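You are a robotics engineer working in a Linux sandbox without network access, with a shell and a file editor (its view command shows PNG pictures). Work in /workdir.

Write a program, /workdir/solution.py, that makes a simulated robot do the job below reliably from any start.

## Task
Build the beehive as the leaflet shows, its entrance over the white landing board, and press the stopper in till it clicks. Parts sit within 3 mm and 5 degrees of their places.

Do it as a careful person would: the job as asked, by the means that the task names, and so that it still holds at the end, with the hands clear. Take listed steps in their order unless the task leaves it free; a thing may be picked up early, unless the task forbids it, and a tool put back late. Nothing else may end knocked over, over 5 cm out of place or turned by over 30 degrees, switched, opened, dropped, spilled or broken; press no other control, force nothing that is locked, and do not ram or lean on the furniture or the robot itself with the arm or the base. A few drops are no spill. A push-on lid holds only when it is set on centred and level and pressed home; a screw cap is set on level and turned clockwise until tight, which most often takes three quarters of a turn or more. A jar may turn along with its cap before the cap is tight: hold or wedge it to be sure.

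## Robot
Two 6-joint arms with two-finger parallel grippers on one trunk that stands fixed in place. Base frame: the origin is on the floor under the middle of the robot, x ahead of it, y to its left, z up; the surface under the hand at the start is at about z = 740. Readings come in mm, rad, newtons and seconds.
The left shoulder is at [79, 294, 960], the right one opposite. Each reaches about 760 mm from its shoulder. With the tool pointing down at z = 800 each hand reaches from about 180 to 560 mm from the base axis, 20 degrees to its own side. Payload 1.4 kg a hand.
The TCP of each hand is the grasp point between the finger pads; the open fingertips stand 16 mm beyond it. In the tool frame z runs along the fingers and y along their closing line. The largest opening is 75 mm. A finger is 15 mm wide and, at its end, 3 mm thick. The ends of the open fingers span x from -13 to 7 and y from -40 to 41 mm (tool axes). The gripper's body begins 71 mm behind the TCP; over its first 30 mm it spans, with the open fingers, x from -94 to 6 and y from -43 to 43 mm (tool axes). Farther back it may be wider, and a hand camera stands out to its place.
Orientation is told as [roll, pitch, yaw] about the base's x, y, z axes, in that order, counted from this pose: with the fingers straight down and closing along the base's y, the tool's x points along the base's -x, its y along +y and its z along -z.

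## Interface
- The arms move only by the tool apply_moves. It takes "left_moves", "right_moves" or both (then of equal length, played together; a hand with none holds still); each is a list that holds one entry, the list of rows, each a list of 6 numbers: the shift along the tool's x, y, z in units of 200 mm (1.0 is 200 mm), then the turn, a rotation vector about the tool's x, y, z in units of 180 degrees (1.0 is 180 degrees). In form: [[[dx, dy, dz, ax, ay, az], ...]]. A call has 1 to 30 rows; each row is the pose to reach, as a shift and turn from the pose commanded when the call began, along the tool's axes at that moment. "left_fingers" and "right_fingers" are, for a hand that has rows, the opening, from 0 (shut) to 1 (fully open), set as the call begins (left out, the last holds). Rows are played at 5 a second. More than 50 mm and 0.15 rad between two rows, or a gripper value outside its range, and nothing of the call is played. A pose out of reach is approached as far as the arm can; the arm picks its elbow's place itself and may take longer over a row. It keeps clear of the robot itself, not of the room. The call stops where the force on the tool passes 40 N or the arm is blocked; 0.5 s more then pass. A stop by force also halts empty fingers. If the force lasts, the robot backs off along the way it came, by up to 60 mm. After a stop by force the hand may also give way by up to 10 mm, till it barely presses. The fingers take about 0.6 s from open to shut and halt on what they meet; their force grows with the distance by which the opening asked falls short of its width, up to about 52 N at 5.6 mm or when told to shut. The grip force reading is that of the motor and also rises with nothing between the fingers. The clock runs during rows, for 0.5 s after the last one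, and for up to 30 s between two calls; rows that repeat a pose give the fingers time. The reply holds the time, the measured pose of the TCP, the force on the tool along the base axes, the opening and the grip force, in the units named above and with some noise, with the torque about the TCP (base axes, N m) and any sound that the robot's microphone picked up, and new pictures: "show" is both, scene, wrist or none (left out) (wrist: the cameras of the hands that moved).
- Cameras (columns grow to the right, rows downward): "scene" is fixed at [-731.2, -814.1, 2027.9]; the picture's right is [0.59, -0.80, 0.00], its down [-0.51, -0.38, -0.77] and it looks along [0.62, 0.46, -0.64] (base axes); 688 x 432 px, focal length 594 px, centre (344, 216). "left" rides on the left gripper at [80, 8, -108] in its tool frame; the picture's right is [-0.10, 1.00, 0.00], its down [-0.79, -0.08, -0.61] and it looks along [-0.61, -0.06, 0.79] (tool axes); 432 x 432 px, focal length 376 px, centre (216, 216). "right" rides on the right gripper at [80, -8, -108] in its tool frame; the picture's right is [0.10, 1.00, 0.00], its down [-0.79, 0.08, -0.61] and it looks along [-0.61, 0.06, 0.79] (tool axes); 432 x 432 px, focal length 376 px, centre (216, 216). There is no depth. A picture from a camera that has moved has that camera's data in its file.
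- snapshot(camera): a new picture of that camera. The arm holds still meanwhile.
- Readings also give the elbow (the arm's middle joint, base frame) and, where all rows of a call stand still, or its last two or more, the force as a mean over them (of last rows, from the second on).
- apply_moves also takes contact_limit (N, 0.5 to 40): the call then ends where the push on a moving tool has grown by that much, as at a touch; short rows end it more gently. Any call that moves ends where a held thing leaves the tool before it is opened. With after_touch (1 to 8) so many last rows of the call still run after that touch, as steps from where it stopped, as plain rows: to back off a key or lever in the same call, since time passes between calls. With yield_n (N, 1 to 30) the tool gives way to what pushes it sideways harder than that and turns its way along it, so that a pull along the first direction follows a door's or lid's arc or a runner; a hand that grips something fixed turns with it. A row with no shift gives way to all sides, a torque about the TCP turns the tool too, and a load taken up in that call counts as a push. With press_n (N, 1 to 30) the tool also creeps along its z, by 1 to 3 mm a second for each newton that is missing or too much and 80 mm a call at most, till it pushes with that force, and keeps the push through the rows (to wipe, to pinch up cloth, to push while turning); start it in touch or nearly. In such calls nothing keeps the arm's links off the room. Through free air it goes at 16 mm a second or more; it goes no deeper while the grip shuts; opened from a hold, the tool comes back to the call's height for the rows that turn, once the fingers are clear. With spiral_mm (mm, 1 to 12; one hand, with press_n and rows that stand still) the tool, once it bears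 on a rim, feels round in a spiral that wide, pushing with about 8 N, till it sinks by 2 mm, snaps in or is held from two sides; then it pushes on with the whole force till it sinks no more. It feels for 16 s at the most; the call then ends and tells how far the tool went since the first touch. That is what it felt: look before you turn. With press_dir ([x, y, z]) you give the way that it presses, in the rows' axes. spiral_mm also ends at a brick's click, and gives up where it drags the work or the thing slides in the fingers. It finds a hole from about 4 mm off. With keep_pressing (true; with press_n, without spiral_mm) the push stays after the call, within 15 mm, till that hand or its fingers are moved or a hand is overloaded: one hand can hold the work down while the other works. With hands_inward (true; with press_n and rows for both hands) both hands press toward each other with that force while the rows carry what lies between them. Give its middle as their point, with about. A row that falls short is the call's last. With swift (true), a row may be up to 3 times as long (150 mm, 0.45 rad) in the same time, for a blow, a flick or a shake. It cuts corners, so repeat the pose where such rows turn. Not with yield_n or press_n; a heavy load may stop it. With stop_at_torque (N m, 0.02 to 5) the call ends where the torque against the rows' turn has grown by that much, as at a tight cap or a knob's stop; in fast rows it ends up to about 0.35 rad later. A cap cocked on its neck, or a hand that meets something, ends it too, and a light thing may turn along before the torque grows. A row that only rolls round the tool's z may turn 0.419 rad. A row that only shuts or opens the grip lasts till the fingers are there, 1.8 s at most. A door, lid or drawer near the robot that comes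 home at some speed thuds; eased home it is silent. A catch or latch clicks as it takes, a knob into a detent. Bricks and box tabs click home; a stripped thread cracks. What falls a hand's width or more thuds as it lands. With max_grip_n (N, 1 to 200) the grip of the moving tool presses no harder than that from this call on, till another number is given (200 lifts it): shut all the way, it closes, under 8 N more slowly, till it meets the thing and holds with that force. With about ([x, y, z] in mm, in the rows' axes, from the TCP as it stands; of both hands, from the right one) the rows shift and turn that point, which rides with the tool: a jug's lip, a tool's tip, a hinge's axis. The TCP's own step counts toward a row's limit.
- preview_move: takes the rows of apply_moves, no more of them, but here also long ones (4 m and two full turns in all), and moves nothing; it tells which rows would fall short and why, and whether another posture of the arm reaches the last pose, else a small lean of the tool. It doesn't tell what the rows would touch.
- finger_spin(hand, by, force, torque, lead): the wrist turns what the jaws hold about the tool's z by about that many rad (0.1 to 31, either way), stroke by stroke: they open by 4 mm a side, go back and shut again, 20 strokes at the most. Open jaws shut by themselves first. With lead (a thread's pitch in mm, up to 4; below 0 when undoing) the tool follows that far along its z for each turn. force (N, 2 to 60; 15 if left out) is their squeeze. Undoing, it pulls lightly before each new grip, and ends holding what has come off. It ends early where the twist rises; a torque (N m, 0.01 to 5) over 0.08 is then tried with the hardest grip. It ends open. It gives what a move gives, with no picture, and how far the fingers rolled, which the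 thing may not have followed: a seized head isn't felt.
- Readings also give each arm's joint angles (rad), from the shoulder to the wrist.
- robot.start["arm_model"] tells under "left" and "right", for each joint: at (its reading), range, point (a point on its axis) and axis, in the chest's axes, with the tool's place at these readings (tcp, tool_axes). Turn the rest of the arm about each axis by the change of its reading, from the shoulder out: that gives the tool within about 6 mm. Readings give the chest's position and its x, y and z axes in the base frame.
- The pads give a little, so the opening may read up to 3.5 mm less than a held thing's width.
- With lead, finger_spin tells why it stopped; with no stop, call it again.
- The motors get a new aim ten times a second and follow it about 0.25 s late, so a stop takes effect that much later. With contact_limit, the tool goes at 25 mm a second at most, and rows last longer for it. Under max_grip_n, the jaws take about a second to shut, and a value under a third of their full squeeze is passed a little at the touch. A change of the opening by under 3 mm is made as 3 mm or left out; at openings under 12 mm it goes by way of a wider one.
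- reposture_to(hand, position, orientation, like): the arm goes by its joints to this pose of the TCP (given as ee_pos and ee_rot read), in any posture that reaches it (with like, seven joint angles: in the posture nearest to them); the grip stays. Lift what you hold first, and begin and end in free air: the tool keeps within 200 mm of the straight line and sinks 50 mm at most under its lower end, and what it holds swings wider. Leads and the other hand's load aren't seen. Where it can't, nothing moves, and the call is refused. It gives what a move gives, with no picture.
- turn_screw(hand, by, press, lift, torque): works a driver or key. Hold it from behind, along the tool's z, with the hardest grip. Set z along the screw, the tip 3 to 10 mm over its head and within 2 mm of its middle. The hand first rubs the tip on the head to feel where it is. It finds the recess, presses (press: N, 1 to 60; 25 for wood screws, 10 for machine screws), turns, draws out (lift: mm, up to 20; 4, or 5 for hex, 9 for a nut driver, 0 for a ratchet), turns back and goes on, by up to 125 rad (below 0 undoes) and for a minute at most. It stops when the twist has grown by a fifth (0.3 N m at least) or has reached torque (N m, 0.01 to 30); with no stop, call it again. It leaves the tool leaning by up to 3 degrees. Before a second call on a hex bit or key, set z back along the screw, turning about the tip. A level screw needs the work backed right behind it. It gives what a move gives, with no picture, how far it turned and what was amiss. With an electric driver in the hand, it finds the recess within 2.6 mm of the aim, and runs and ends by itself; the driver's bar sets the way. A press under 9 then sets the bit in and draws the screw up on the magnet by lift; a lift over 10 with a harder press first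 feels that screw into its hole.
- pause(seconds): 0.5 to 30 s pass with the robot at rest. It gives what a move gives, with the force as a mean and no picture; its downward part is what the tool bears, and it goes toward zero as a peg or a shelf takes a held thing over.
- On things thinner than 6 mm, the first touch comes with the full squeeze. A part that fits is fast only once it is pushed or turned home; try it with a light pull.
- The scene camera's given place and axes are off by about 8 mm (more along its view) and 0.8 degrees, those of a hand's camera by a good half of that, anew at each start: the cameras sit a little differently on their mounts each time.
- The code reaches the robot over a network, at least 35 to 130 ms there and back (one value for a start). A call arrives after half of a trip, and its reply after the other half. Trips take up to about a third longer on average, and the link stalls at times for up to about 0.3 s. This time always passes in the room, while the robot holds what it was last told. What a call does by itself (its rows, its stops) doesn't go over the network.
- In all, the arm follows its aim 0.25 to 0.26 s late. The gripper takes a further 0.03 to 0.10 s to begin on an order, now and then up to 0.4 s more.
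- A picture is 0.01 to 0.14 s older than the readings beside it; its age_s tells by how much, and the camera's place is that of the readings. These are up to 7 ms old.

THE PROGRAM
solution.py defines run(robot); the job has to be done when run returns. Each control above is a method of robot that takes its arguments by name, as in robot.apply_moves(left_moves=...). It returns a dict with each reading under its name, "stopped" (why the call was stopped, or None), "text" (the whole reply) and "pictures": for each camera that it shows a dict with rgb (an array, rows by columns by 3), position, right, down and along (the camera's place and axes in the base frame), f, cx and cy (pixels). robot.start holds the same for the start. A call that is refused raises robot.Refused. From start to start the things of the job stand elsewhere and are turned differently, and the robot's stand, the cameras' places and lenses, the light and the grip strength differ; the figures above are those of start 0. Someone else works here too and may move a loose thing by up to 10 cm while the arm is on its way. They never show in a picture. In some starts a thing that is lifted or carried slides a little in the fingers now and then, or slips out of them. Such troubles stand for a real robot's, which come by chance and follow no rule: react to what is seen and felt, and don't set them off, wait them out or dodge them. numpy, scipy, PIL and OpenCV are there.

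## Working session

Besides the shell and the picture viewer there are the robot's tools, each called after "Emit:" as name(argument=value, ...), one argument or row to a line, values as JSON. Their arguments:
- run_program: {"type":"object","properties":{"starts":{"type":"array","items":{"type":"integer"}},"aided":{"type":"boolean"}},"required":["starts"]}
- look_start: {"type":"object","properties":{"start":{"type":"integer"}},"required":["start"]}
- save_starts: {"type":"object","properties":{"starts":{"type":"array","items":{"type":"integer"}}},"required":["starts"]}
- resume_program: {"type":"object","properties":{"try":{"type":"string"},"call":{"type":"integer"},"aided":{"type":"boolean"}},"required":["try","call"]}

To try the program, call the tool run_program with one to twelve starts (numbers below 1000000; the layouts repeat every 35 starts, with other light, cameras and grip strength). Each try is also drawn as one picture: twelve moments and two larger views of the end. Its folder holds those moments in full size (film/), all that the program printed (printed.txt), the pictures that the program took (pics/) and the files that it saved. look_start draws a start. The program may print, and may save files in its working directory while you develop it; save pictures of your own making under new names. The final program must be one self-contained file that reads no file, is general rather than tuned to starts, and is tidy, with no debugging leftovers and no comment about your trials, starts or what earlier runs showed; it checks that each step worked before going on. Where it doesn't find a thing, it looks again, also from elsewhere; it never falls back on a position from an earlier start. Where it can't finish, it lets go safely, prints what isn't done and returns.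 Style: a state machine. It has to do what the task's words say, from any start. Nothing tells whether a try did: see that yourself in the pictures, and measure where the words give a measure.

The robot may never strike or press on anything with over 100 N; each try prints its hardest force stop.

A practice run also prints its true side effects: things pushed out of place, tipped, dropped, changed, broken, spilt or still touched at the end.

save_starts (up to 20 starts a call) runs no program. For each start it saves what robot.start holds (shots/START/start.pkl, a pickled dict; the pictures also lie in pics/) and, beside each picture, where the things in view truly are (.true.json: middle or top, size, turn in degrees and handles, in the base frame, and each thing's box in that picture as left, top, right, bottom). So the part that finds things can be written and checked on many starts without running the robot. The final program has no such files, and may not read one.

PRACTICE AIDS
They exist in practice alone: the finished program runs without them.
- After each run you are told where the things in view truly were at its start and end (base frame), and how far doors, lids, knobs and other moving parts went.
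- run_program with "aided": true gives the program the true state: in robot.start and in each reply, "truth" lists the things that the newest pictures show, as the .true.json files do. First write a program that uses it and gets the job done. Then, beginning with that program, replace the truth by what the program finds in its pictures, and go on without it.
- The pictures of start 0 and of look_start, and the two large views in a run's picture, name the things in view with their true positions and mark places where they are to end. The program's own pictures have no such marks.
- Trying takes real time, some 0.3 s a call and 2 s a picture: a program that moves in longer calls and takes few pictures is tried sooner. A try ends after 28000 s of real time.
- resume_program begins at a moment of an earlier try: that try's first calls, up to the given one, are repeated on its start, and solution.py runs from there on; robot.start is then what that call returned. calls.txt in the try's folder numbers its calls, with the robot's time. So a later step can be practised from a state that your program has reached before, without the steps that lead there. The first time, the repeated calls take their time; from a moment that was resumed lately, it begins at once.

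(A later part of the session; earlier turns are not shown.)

Emit:
run_program(
  starts=[126,131,129,142,130,134,117,119,123,141,121,114],
)

```text
start 126: the program ran to its end; ended at 522 s after 211 calls; force stops 0; side effects: none; picture: runs/045_start126/film.png
truly, at the start (base frame, mm): hive floor middle [462.0, 112.0, 759.0], turned -91.0 degrees; yellow nest box middle [337.0, 314.0, 770.0], turned 157.0 degrees; entrance spout middle [468.0, -371.0, 753.0], turned 172.0 degrees; brood divider middle [346.0, -140.0, 752.0], turned -9.0 degrees; green brood box middle [540.0, 292.0, 770.0], turned -92.0 degrees; blue honey box middle [514.0, 580.0, 763.0], turned 20.0 degrees; feeder cup middle [249.0, 71.0, 753.0], turned 20.0 degrees; feeder cup middle [788.0, -148.0, 753.0], turned -38.0 degrees; red hive roof middle [545.0, -123.0, 758.0], turned -86.0 degrees; vent stopper middle [417.0, -234.0, 753.0], turned 12.0 degrees; stopper holder middle [470.0, -295.0, 748.0], turned -90.0 degrees
truly, at the end (base frame, mm): hive floor middle [462.0, 112.0, 759.0], turned -91.0 degrees; yellow nest box middle [477.0, 112.0, 798.0], turned -91.0 degrees; entrance spout middle [405.0, 113.0, 791.0], turned -91.0 degrees; green brood box middle [477.0, 112.0, 848.0], turned -91.0 degrees; blue honey box middle [476.0, 113.0, 891.0], turned -91.0 degrees; red hive roof middle [476.0, 112.0, 922.0], turned -91.0 degrees; vent stopper middle [476.0, 112.0, 924.0], turned 55.0 degrees; stopper holder middle [470.0, -295.0, 748.0], turned -90.0 degrees
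83 s: the yellow nest box is in its place.
132 s: the entrance spout is in its place.
186 s: the brood divider is in its place.
222 s: the green brood box is in its place.
262 s: the blue honey box is in its place.
378 s: the feeder cup is in its place.
413 s: the feeder cup is in its place.
459 s: the red hive roof is in its place.
517 s: the vent stopper is in its place.

start 131: the program ran to its end; ended at 640 s after 249 calls; force stops 0; side effects: none; picture: runs/045_start131/film.png
truly, at the start (base frame, mm): hive floor middle [385.0, 60.0, 759.0], turned 169.0 degrees; yellow nest box middle [350.0, 310.0, 770.0], turned 128.0 degrees; entrance spout middle [693.0, -192.0, 753.0], turned 60.0 degrees; brood divider middle [495.0, -178.0, 752.0], turned 143.0 degrees; green brood box middle [555.0, 304.0, 770.0], turned -87.0 degrees; blue honey box middle [598.0, 548.0, 763.0], turned -58.0 degrees; feeder cup middle [566.0, -328.0, 753.0], turned -91.0 degrees; feeder cup middle [318.0, -239.0, 753.0], turned -42.0 degrees; red hive roof middle [623.0, -457.0, 758.0], turned 160.0 degrees; vent stopper middle [362.0, -420.0, 753.0], turned 62.0 degrees; stopper holder middle [470.0, -345.0, 748.0], turned -90.0 degrees
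truly, at the end (base frame, mm): hive floor middle [385.0, 60.0, 759.0], turned 169.0 degrees; yellow nest box middle [382.0, 45.0, 798.0], turned 169.0 degrees; green brood box middle [382.0, 44.0, 848.0], turned 169.0 degrees; red hive roof middle [381.0, 44.0, 922.0], turned -11.0 degrees; vent stopper middle [381.0, 44.0, 924.0], turned 127.0 degrees; stopper holder middle [470.0, -345.0, 748.0], turned -90.0 degrees
82 s: the yellow nest box is in its place.
185 s: the entrance spout is in its place.
226 s: the brood divider is in its place.
271 s: the green brood box is in its place.
320 s: the blue honey box is in its place.
359 s: the feeder cup is in its place.
398 s: the feeder cup is in its place.
560 s: the red hive roof is in its place.
602 s: the vent stopper is in its place.

start 129: the program ran to its end; ended at 546 s after 224 calls; force stops 0; side effects: none; picture: runs/045_start129/film.png
truly, at the start (base frame, mm): hive floor middle [501.0, 82.0, 759.0], turned -180.0 degrees; yellow nest box middle [440.0, 270.0, 770.0], turned -90.0 degrees; entrance spout middle [302.0, -170.0, 753.0], turned 69.0 degrees; brood divider middle [465.0, -216.0, 752.0], turned 174.0 degrees; green brood box middle [616.0, 277.0, 770.0], turned 89.0 degrees; blue honey box middle [447.0, 456.0, 763.0], turned -113.0 degrees; feeder cup middle [495.0, -106.0, 753.0], turned -172.0 degrees; feeder cup middle [656.0, 62.0, 753.0], turned -73.0 degrees; red hive roof middle [623.0, -138.0, 758.0], turned -81.0 degrees; vent stopper middle [367.0, -319.0, 753.0], turned -32.0 degrees; stopper holder middle [520.0, -345.0, 748.0], turned -90.0 degrees
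truly, at the end (base frame, mm): hive floor middle [501.0, 82.0, 759.0], turned -180.0 degrees; yellow nest box middle [501.0, 67.0, 798.0], turned -180.0 degrees; entrance spout middle [500.0, 138.0, 791.0], turned -180.0 degrees; green brood box middle [500.0, 66.0, 848.0], turned 0.0 degrees; blue honey box middle [500.0, 66.0, 891.0], turned -180.0 degrees; red hive roof middle [500.0, 65.0, 922.0], turned 0.0 degrees; vent stopper middle [500.0, 65.0, 924.0], turned 13.0 degrees; stopper holder middle [520.0, -345.0, 748.0], turned -90.0 degrees
125 s: the yellow nest box is in its place.
217 s: the entrance spout is in its place.
260 s: the brood divider is in its place.
314 s: the green brood box is in its place.
353 s: the blue honey box is in its place.
390 s: the feeder cup is in its place.
424 s: the feeder cup is in its place.
473 s: the red hive roof is in its place.
517 s: the vent stopper is in its place.

start 142: the program ran to its end; ended at 512 s after 198 calls; force stops 0; side effects: none; picture: runs/045_start142/film.png
truly, at the start (base frame, mm): hive floor middle [339.0, 110.0, 759.0], turned -17.0 degrees; yellow nest box middle [300.0, 320.0, 770.0], turned -93.0 degrees; entrance spout middle [360.0, -183.0, 753.0], turned -169.0 degrees; brood divider middle [716.0, -188.0, 752.0], turned 3.0 degrees; green brood box middle [524.0, 357.0, 770.0], turned 99.0 degrees; blue honey box middle [586.0, 593.0, 763.0], turned 29.0 degrees; feeder cup middle [358.0, -314.0, 753.0], turned -19.0 degrees; feeder cup middle [490.0, -180.0, 753.0], turned 9.0 degrees; red hive roof middle [559.0, -8.0, 758.0], turned -77.0 degrees; vent stopper middle [337.0, -85.0, 753.0], turned 0.0 degrees; stopper holder middle [470.0, -295.0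, 748.0], turned -90.0 degrees
truly, at the end (base frame, mm): hive floor middle [340.0, 110.0, 759.0], turned -17.0 degrees; yellow nest box middle [344.0, 125.0, 798.0], turned -17.0 degrees; entrance spout middle [323.0, 57.0, 791.0], turned -17.0 degrees; red hive roof middle [343.0, 124.0, 922.0], turned -17.0 degrees; vent stopper middle [343.0, 124.0, 924.0], turned 28.0 degrees; stopper holder middle [470.0, -295.0, 748.0], turned -90.0 degrees
86 s: the yellow nest box is in its place.
137 s: the entrance spout is in its place.
175 s: the brood divider is in its place.
219 s: the green brood box is in its place.
324 s: the blue honey box is in its place.
366 s: the feeder cup is in its place.
402 s: the feeder cup is in its place.
443 s: the red hive roof is in its place.
508 s: the vent stopper is in its place.

start 130: the program ran to its end; ended at 500 s after 211 calls; force stops 0; side effects: none; picture: runs/045_start130/film.png
truly, at the start (base frame, mm): hive floor middle [377.0, 63.0, 759.0], turned -90.0 degrees; yellow nest box middle [297.0, 280.0, 770.0], turned -77.0 degrees; entrance spout middle [684.0, -237.0, 753.0], turned 152.0 degrees; brood divider middle [314.0, -266.0, 752.0], turned 73.0 degrees; green brood box middle [474.0, 336.0, 770.0], turned -93.0 degrees; blue honey box middle [468.0, 558.0, 763.0], turned 39.0 degrees; feeder cup middle [546.0, -15.0, 753.0], turned -121.0 degrees; feeder cup middle [578.0, -326.0, 753.0], turned 20.0 degrees; red hive roof middle [495.0, -189.0, 758.0], turned -93.0 degrees; vent stopper middle [484.0, -368.0, 753.0], turned -158.0 degrees; stopper holder middle [420.0, -345.0, 748.0], turned -90.0 degrees; leaflet middle [718.0, 97.0, 873.0], turned -88.0 degrees
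truly, at the end (base frame, mm): hive floor middle [377.0, 63.0, 759.0], turned -90.0 degrees; yellow nest box middle [392.0, 63.0, 798.0], turned -90.0 degrees; entrance spout middle [321.0, 63.0, 791.0], turned -89.0 degrees; green brood box middle [392.0, 63.0, 848.0], turned -90.0 degrees; blue honey box middle [391.0, 63.0, 891.0], turned -90.0 degrees; red hive roof middle [391.0, 62.0, 922.0], turned -90.0 degrees; vent stopper middle [391.0, 62.0, 924.0], turned -109.0 degrees; stopper holder middle [420.0, -345.0, 748.0], turned -90.0 degrees
80 s: the yellow nest box is in its place.
166 s: the entrance spout is in its place.
206 s: the brood divider is in its place.
247 s: the green brood box is in its place.
288 s: the blue honey box is in its place.
328 s: the feeder cup is in its place.
383 s: the feeder cup is in its place.
429 s: the red hive roof is in its place.
470 s: the vent stopper is in its place.

start 134: the program ran to its end; ended at 511 s after 206 calls; force stops 0; side effects: none; picture: runs/045_start134/film.png
truly, at the start (base frame, mm): hive floor middle [455.0, 105.0, 759.0], turned -85.0 degrees; yellow nest box middle [294.0, 323.0, 770.0], turned 178.0 degrees; entrance spout middle [651.0, -240.0, 753.0], turned 13.0 degrees; brood divider middle [332.0, -62.0, 752.0], turned 8.0 degrees; green brood box middle [463.0, 347.0, 770.0], turned -100.0 degrees; blue honey box middle [403.0, 564.0, 763.0], turned 132.0 degrees; feeder cup middle [244.0, -154.0, 753.0], turned 159.0 degrees; feeder cup middle [538.0, -373.0, 753.0], turned -169.0 degrees; red hive roof middle [500.0, -132.0, 758.0], turned -89.0 degrees; vent stopper middle [519.0, -262.0, 753.0], turned -115.0 degrees; stopper holder middle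 [420.0, -295.0, 748.0], turned -90.0 degrees
truly, at the end (base frame, mm): hive floor middle [455.0, 105.0, 759.0], turned -85.0 degrees; yellow nest box middle [470.0, 107.0, 798.0], turned -85.0 degrees; entrance spout middle [399.0, 100.0, 791.0], turned -85.0 degrees; green brood box middle [470.0, 106.0, 848.0], turned -85.0 degrees; blue honey box middle [469.0, 106.0, 891.0], turned 95.0 degrees; red hive roof middle [469.0, 106.0, 922.0], turned -85.0 degrees; vent stopper middle [469.0, 106.0, 924.0], turned -65.0 degrees; stopper holder middle [420.0, -295.0, 748.0], turned -90.0 degrees
95 s: the yellow nest box is in its place.
180 s: the entrance spout is in its place.
227 s: the brood divider is in its place.
264 s: the green brood box is in its place.
302 s: the blue honey box is in its place.
348 s: the feeder cup is in its place.
392 s: the feeder cup is in its place.
438 s: the red hive roof is in its place.
484 s: the vent stopper is in its place.

start 117: the program ran to its end; ended at 485 s after 195 calls; force stops 0; side effects: none; picture: runs/045_start117/film.png
truly, at the start (base frame, mm): hive floor middle [510.0, 154.0, 759.0], turned 170.0 degrees; yellow nest box middle [285.0, 301.0, 770.0], turned 106.0 degrees; entrance spout middle [348.0, 2.0, 753.0], turned -113.0 degrees; brood divider middle [261.0, 105.0, 752.0], turned 59.0 degrees; green brood box middle [470.0, 391.0, 770.0], turned -92.0 degrees; blue honey box middle [507.0, 579.0, 763.0], turned -24.0 degrees; feeder cup middle [622.0, -185.0, 753.0], turned -68.0 degrees; feeder cup middle [328.0, -136.0, 753.0], turned 153.0 degrees; red hive roof middle [483.0, -65.0, 758.0], turned -2.0 degrees; vent stopper middle [244.0, -92.0, 753.0],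 turned -21.0 degrees; stopper holder middle [420.0, -245.0, 748.0], turned -90.0 degrees; leaflet middle [724.0, 132.0, 873.0], turned -89.0 degrees
truly, at the end (base frame, mm): hive floor middle [510.0, 154.0, 759.0], turned 170.0 degrees; yellow nest box middle [507.0, 139.0, 798.0], turned 170.0 degrees; green brood box middle [507.0, 139.0, 848.0], turned 170.0 degrees; blue honey box middle [507.0, 140.0, 891.0], turned -10.0 degrees; red hive roof middle [506.0, 140.0, 922.0], turned -10.0 degrees; vent stopper middle [506.0, 140.0, 924.0], turned 31.0 degrees; stopper holder middle [420.0, -245.0, 748.0], turned -90.0 degrees
97 s: the yellow nest box is in its place.
132 s: the entrance spout is in its place.
177 s: the brood divider is in its place.
219 s: the green brood box is in its place.
258 s: the blue honey box is in its place.
309 s: the feeder cup is in its place.
358 s: the feeder cup is in its place.
409 s: the red hive roof is in its place.
479 s: the vent stopper is in its place.

start 119: the program ran to its end; ended at 545 s after 220 calls; force stops 0; side effects: none; picture: runs/045_start119/film.png
truly, at the start (base frame, mm): hive floor middle [477.0, 116.0, 759.0], turned 8.0 degrees; yellow nest box middle [309.0, 390.0, 770.0], turned -160.0 degrees; entrance spout middle [269.0, 21.0, 753.0], turned -28.0 degrees; brood divider middle [297.0, -125.0, 752.0], turned -19.0 degrees; green brood box middle [507.0, 316.0, 770.0], turned -88.0 degrees; blue honey box middle [590.0, 528.0, 763.0], turned -116.0 degrees; feeder cup middle [596.0, -243.0, 753.0], turned -14.0 degrees; feeder cup middle [436.0, -447.0, 753.0], turned -173.0 degrees; red hive roof middle [505.0, -85.0, 758.0], turned -90.0 degrees; vent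 stopper middle [456.0, -205.0, 753.0], turned 164.0 degrees; stopper holder middle [420.0, -295.0, 748.0], turned -90.0 degrees
truly, at the end (base frame, mm): hive floor middle [477.0, 116.0, 759.0], turned 8.0 degrees; yellow nest box middle [475.0, 131.0, 798.0], turned 8.0 degrees; green brood box middle [475.0, 131.0, 848.0], turned -172.0 degrees; blue honey box middle [475.0, 131.0, 891.0], turned -172.0 degrees; red hive roof middle [474.0, 131.0, 922.0], turned -172.0 degrees; vent stopper middle [474.0, 131.0, 924.0], turned -166.0 degrees; stopper holder middle [420.0, -295.0, 748.0], turned -90.0 degrees
139 s: the yellow nest box is in its place.
213 s: the entrance spout is in its place.
258 s: the brood divider is in its place.
301 s: the green brood box is in its place.
352 s: the blue honey box is in its place.
393 s: the feeder cup is in its place.
429 s: the feeder cup is in its place.
481 s: the red hive roof is in its place.
541 s: the vent stopper is in its place.

start 123: the program ran to its end; ended at 186 s after 69 calls; force stops 0; side effects: none; picture: runs/045_start123/film.png
truly, at the start (base frame, mm): hive floor middle [436.0, 138.0, 759.0], turned -91.0 degrees; yellow nest box middle [255.0, 324.0, 770.0], turned -76.0 degrees; entrance spout middle [332.0, -63.0, 753.0], turned 71.0 degrees; brood divider middle [219.0, 42.0, 752.0], turned -163.0 degrees; green brood box middle [432.0, 339.0, 770.0], turned -85.0 degrees; blue honey box middle [433.0, 548.0, 763.0], turned 72.0 degrees; feeder cup middle [319.0, -356.0, 753.0], turned 88.0 degrees; feeder cup middle [285.0, -198.0, 753.0], turned 146.0 degrees; red hive roof middle [578.0, -230.0, 758.0], turned 176.0 degrees; vent stopper middle [482.0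, -99.0, 753.0], turned -143.0 degrees; stopper holder middle [370.0, -295.0, 748.0], turned -90.0 degrees; leaflet middle [683.0, 114.0, 873.0], turned -87.0 degrees
truly, at the end (base frame, mm): hive floor middle [436.0, 138.0, 759.0], turned -91.0 degrees; yellow nest box middle [452.0, 138.0, 798.0], turned -91.0 degrees; entrance spout middle [172.0, -71.0, 753.0], turned -179.0 degrees; brood divider middle [219.0, 42.0, 752.0], turned -163.0 degrees; green brood box middle [432.0, 339.0, 770.0], turned -85.0 degrees; blue honey box middle [433.0, 548.0, 763.0], turned 72.0 degrees; feeder cup middle [319.0, -356.0, 753.0], turned 88.0 degrees; feeder cup middle [285.0, -198.0, 753.0], turned 146.0 degrees; red hive roof middle [578.0, -230.0, 758.0], turned 176.0 degrees; vent stopper middle [482.0, -99.0, 753.0], turned -143.0 degrees; stopper holder middle [370.0, -295.0, 748.0], turned -90.0 degrees
96 s: the yellow nest box is in its place.
Not done: the entrance spout is not in its place.
Not done: the brood divider is not in its place.
Not done: the green brood box is not in its place.
Not done: the blue honey box is not in its place.
Not done: the feeder cup is not in its place.
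Not done: the feeder cup is not in its place.
Not done: the red hive roof is not in its place.
Not done: the vent stopper is not in its place.

start 141: the program ran to its end; ended at 503 s after 210 calls; force stops 0; side effects: none; picture: runs/045_start141/film.png
truly, at the start (base frame, mm): hive floor middle [389.0, 172.0, 759.0], turned -84.0 degrees; yellow nest box middle [267.0, 363.0, 770.0], turned -95.0 degrees; entrance spout middle [579.0, 93.0, 753.0], turned -21.0 degrees; brood divider middle [293.0, -76.0, 752.0], turned -60.0 degrees; green brood box middle [490.0, 367.0, 770.0], turned -91.0 degrees; blue honey box middle [440.0, 575.0, 763.0], turned 109.0 degrees; feeder cup middle [648.0, -299.0, 753.0], turned -37.0 degrees; red hive roof middle [510.0, -53.0, 758.0], turned -71.0 degrees; vent stopper middle [344.0, -237.0, 753.0], turned -146.0 degrees; stopper holder middle [420.0, -245.0, 748.0], turned -90.0 degrees; leaflet middle [734.0, 161.0, 873.0], turned -91.0 degrees
truly, at the end (base frame, mm): hive floor middle [390.0, 172.0, 759.0], turned -84.0 degrees; yellow nest box middle [405.0, 174.0, 798.0], turned -84.0 degrees; entrance spout middle [333.0, 167.0, 791.0], turned -85.0 degrees; green brood box middle [404.0, 174.0, 848.0], turned -84.0 degrees; blue honey box middle [404.0, 174.0, 891.0], turned 96.0 degrees; red hive roof middle [403.0, 174.0, 922.0], turned -84.0 degrees; vent stopper middle [403.0, 174.0, 924.0], turned -109.0 degrees; stopper holder middle [420.0, -245.0, 748.0], turned -90.0 degrees
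85 s: the yellow nest box is in its place.
160 s: the entrance spout is in its place.
195 s: the brood divider is in its place.
236 s: the green brood box is in its place.
281 s: the blue honey box is in its place.
321 s: the feeder cup is in its place.
373 s: the feeder cup is in its place.
432 s: the red hive roof is in its place.
500 s: the vent stopper is in its place.

start 121: the program ran to its end; ended at 566 s after 229 calls; force stops 0; side effects: none; picture: runs/045_start121/film.png
truly, at the start (base frame, mm): hive floor middle [340.0, 120.0, 759.0], turned -90.0 degrees; yellow nest box middle [242.0, 315.0, 770.0], turned -73.0 degrees; entrance spout middle [293.0, -2.0, 753.0], turned -168.0 degrees; brood divider middle [243.0, -217.0, 752.0], turned -23.0 degrees; green brood box middle [487.0, 345.0, 770.0], turned 15.0 degrees; blue honey box middle [390.0, 578.0, 763.0], turned -24.0 degrees; feeder cup middle [487.0, -237.0, 753.0], turned -138.0 degrees; red hive roof middle [491.0, -73.0, 758.0], turned -94.0 degrees; vent stopper middle [662.0, -171.0, 753.0], turned -3.0 degrees; stopper holder middle [370.0, -295.0, 748.0], turned -90.0 degrees; leaflet middle [698.0, 108.0, 873.0], turned -88.0 degrees
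truly, at the end (base frame, mm): hive floor middle [340.0, 120.0, 759.0], turned -90.0 degrees; yellow nest box middle [355.0, 120.0, 798.0], turned -90.0 degrees; entrance spout middle [283.0, 120.0, 791.0], turned -90.0 degrees; green brood box middle [354.0, 120.0, 848.0], turned -90.0 degrees; blue honey box middle [354.0, 120.0, 891.0], turned -90.0 degrees; red hive roof middle [353.0, 120.0, 922.0], turned -90.0 degrees; vent stopper middle [353.0, 120.0, 924.0], turned 25.0 degrees; stopper holder middle [370.0, -295.0, 748.0], turned -90.0 degrees
99 s: the yellow nest box is in its place.
172 s: the entrance spout is in its place.
237 s: the brood divider is in its place.
275 s: the green brood box is in its place.
318 s: the blue honey box is in its place.
360 s: the feeder cup is in its place.
411 s: the feeder cup is in its place.
454 s: the red hive roof is in its place.
562 s: the vent stopper is in its place.

start 114: the program ran to its end; ended at 450 s after 187 calls; force stops 0; side effects: none; picture: runs/045_start114/film.png
truly, at the start (base frame, mm): hive floor middle [432.0, 128.0, 759.0], turned -87.0 degrees; yellow nest box middle [362.0, 342.0, 770.0], turned 94.0 degrees; entrance spout middle [256.0, -285.0, 753.0], turned 157.0 degrees; brood divider middle [331.0, -32.0, 752.0], turned 92.0 degrees; green brood box middle [579.0, 333.0, 770.0], turned -98.0 degrees; blue honey box middle [462.0, 544.0, 763.0], turned -72.0 degrees; feeder cup middle [560.0, -292.0, 753.0], turned -3.0 degrees; feeder cup middle [490.0, -392.0, 753.0], turned 97.0 degrees; red hive roof middle [548.0, -114.0, 758.0], turned -93.0 degrees; vent stopper middle [410.0, -138.0, 753.0], turned 166.0 degrees; stopper holder middle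 [470.0, -295.0, 748.0], turned -90.0 degrees
truly, at the end (base frame, mm): hive floor middle [432.0, 128.0, 759.0], turned -87.0 degrees; yellow nest box middle [447.0, 129.0, 798.0], turned -87.0 degrees; entrance spout middle [376.0, 125.0, 791.0], turned -87.0 degrees; green brood box middle [447.0, 129.0, 848.0], turned -87.0 degrees; blue honey box middle [447.0, 129.0, 891.0], turned -87.0 degrees; red hive roof middle [446.0, 129.0, 922.0], turned -87.0 degrees; vent stopper middle [446.0, 129.0, 924.0], turned -173.0 degrees; stopper holder middle [470.0, -295.0, 748.0], turned -90.0 degrees
87 s: the yellow nest box is in its place.
138 s: the entrance spout is in its place.
189 s: the brood divider is in its place.
226 s: the green brood box is in its place.
262 s: the blue honey box is in its place.
303 s: the feeder cup is in its place.
340 s: the feeder cup is in its place.
388 s: the red hive roof is in its place.
446 s: the vent stopper is in its place.
```

```bash
cd /workdir; tail -n 22 runs/045_start123/calls.txt | tr '\n' ';'; ls runs/045_start123/pics/*.png | tail -n 12 | xargs -n1 basename | tr '\n' ' '; python3 - <<'E'
import glob,cv2,numpy as np
fs=sorted(glob.glob('/workdir/runs/045_start123/pics/*.png'))[-10:]
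ims=[cv2.putText(cv2.resize(cv2.imread(f),(380,380)),f.split('/')[-1],(4,16),0,0.5,(0,255,255),1) for f in fs]
cv2.imwrite('/workdir/pics/m.png',np.vstack([np.hstack(ims[:5]),np.hstack(ims[5:])]))
E
sed -n 95,181p dev/src/a_geometry.py
```

```text
48 127.6 s apply_moves;49 130.0 s apply_moves;50 132.7 s apply_moves;51 134.0 s apply_moves;52 135.6 s apply_moves;53 137.2 s apply_moves;54 140.6 s apply_moves;55 141.3 s apply_moves;56 145.5 s apply_moves;57 155.7 s apply_moves;58 159.7 s apply_moves;59 163.8 s apply_moves;60 164.5 s apply_moves;61 167.7 s apply_moves;62 169.8 s apply_moves;63 173.0 s apply_moves;64 174.9 s apply_moves;65 176.8 s apply_moves;66 178.8 s apply_moves;67 183.9 s apply_moves;68 185.3 s apply_moves;69 186.0 s apply_moves;060_right.png 065_right.png 070_right.png 073_left.png 075_left.png 077_left.png 081_right.png 082_right.png 083_right.png 084_right.png 086_right.png 087_right.png DOWN = turn(Y, np.pi)
JOINT_AXES = (Z, Y, Y, Y, X, Z)
LINKS = np.array([[20, 0, 0], [0, 0, 264], [245, 0, 60], [0, 0, -74], [0, 0, 0], [-44, 0, -166.3]])
LINK_MASSES = ((1, 1.5, (0, 0, 132)), (2, 1.0, (125, 0, 55)), (3, 0.45, (0, 0, -55)),
               (4, 0.4, (0, 0, 0)), (5, 0.7, (-5, 0, -80)))
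UPPER_ARM, FOREARM = norm(LINKS[1]), norm(LINKS[2])
ELBOW_STRAIGHT = np.arctan2(60, 245) - np.pi / 2
JOINT_LOW = np.array([-2.0, -1.2, -1.12, -3.1, -1.53, -2.05])
JOINT_HIGH = np.array([2.0, 2.05, 1.48, -0.04, 1.53, 2.05])


def tool_pose(place, bearing, tilt):
    """The tool with its fingers tilted from straight down toward a bearing."""
    return shift(place) @ turn(Z, bearing) @ turn(Y, -tilt) @ DOWN


def chain(root, joints):
    """The frames of the six joints and, last, of the tool."""
    pose, frames = root, []
    for j, axis in enumerate(JOINT_AXES):
        frames.append(pose @ turn(axis, joints[..., j]))
        pose = frames[-1] @ shift(LINKS[j])
    return frames + [pose @ DOWN]


def joint_twists(frames):
    """How each joint moves the tool, as steps in the base frame."""
    axes = np.array([frame[:3, axis] for frame, axis in zip(frames, JOINT_AXES)])
    points = np.array([frame[:3, 3] for frame in frames[:6]])
    return np.c_[np.cross(points, axes), axes].T


def gravity_torques(joints, masses):
    """The joints' torques from masses, each given by its frame in the chain, its kg and its centre."""
    frames = chain(np.eye(4), joints)
    torques = np.zeros(joints.shape)
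    for link, mass, centre in masses:
        place = frames[link] @ np.r_[centre, 1]
        for j in range(1, min(link + 1, 6)):
            lever, axis = place - frames[j][..., 3], frames[j][..., JOINT_AXES[j]]
            torques[..., j] += 9.81e-3 * mass * (lever[..., X] * axis[..., Y] - lever[..., Y] * axis[..., X])
    return torques


def to_polar(joints):
    """Joint angles as swing, the wrist's radius and height, pitch, yaw and roll."""
    polar = np.array(joints, float)
    upper, fore = joints[..., 1], joints[..., 1] + joints[..., 2] - ELBOW_STRAIGHT
    polar[..., 1] = UPPER_ARM * np.sin(upper) + FOREARM * np.sin(fore)
    polar[..., 2] = UPPER_ARM * np.cos(upper) + FOREARM * np.cos(fore)
    polar[..., 3] = joints[..., 1:4].sum(-1)
    return polar


def from_polar(polar):
    """The reverse of to_polar; out of reach, the arm comes out straight."""
    joints = np.array(polar, float)
    span = np.hypot(polar[..., 1], polar[..., 2])
    bend = np.arccos(np.clip((span ** 2 - UPPER_ARM ** 2 - FOREARM ** 2) / (2 * UPPER_ARM * FOREARM), -1, 1))
    joints[..., 1] = (np.arctan2(polar[..., 1], polar[..., 2])
                      - np.arctan2(FOREARM * np.sin(bend), UPPER_ARM + FOREARM * np.cos(bend)))
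    joints[..., 2] = bend + ELBOW_STRAIGHT
    joints[..., 3] = polar[..., 3] - joints[..., 1] - joints[..., 2]
    return joints


def solve_joints(root, tool):
    """The joint angles that put the tool at these poses."""
    flange = inv(root) @ tool @ DOWN @ shift(-LINKS[5])
    wrist = flange[..., :3, 3]
    swing = np.arctan2(wrist[..., Y], wrist[..., X])
    rest = turn(Z, -swing) @ flange
    pitch = np.arctan2(rest[..., 0, 2], rest[..., 2, 2])
    return from_polar(np.stack([
        swing,
        np.hypot(wrist[..., X], wrist[..., Y]) - LINKS[0, X] - LINKS[3, Z] * np.sin(pitch),
        wrist[..., Z] - LINKS[3, Z] * np.cos(pitch),
        pitch,
        np.arcsin(np.clip(-rest[..., 1, 2], -1, 1)),
        np.arctan2(rest[..., 1, 0], rest[..., 1, 1])], -1))


def joint_margin(joints):
    """How far the joints are from their nearest limit."""
    return np.minimum(joints - JOINT_LOW, JOINT_HIGH - joints).min(-1)
```

View /workdir/pics/m.png

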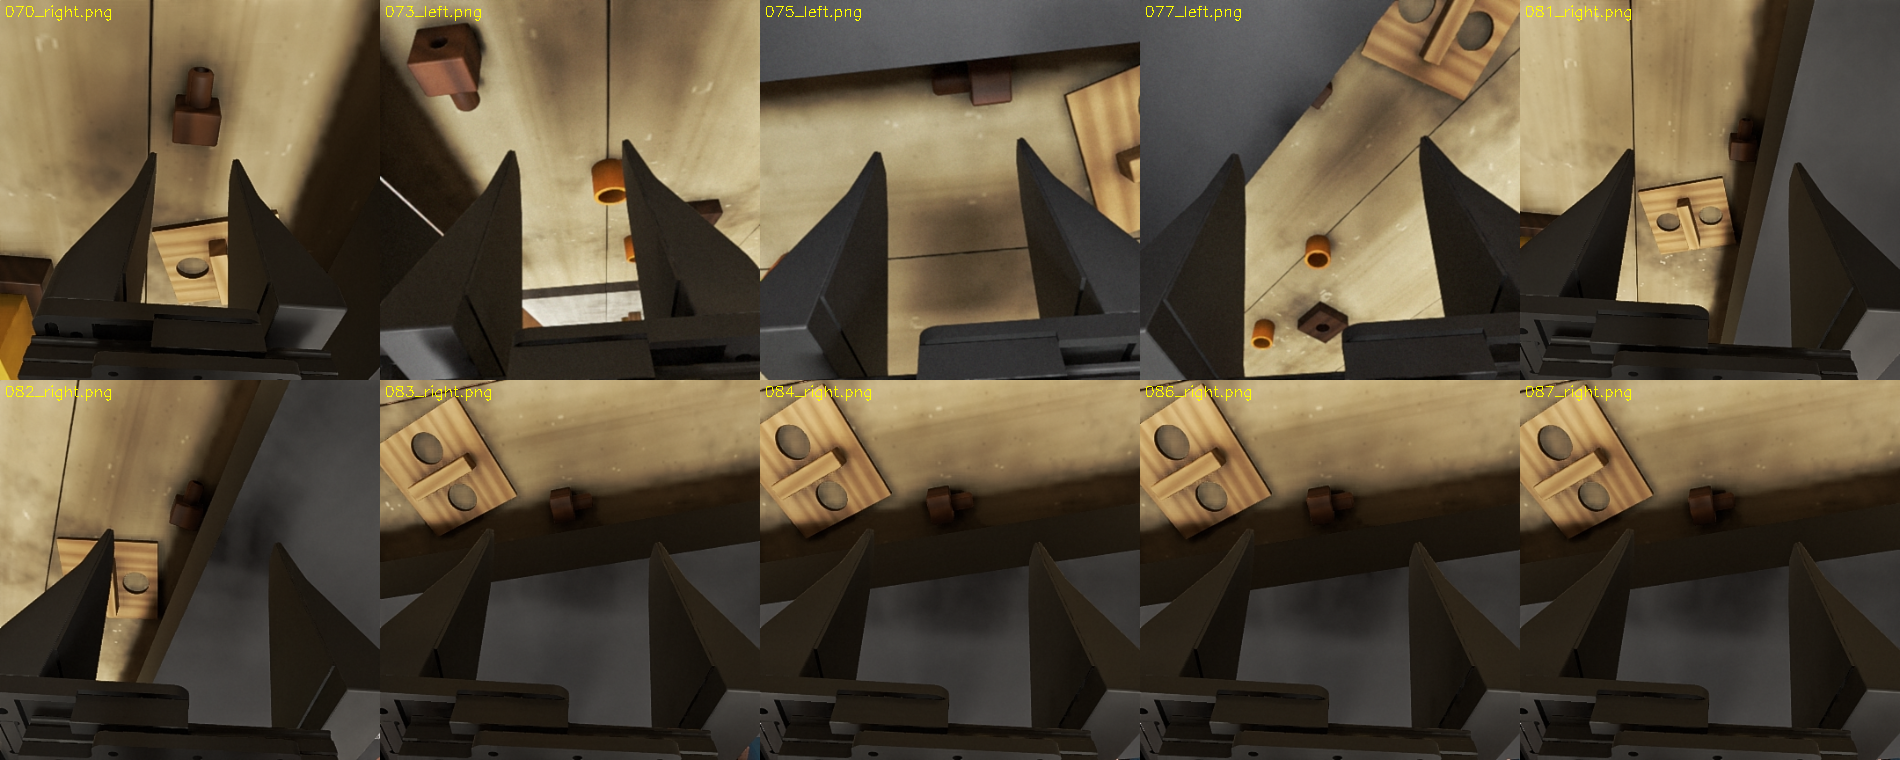

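```bash
cd /workdir; ls; md5sum solution.py dev/sol_045.py; wc -l solution.py dev/src/*; ls runs | tail -20
```

```text
dev
mk.sh
pics
runs
shots
solution.py
start0
tools_sum.py
8f1d142bd3046c8e821d76bb8a9c0b83  solution.py
8f1d142bd3046c8e821d76bb8a9c0b83  dev/sol_045.py
  2253 solution.py
   181 dev/src/a_geometry.py
   255 dev/src/b_models.py
    96 dev/src/c_belief.py
   185 dev/src/d_arm.py
   225 dev/src/e_vision.py
   453 dev/src/f_scene.py
   333 dev/src/g_planner.py
   549 dev/src/h_task.py
  4530 total
044_start37
044_start40
044_start41
044_start59
044_start69
044_start80
044_start94
044_start97
045_start114
045_start117
045_start119
045_start121
045_start123
045_start126
045_start129
045_start130
045_start131
045_start134
045_start141
045_start142
```

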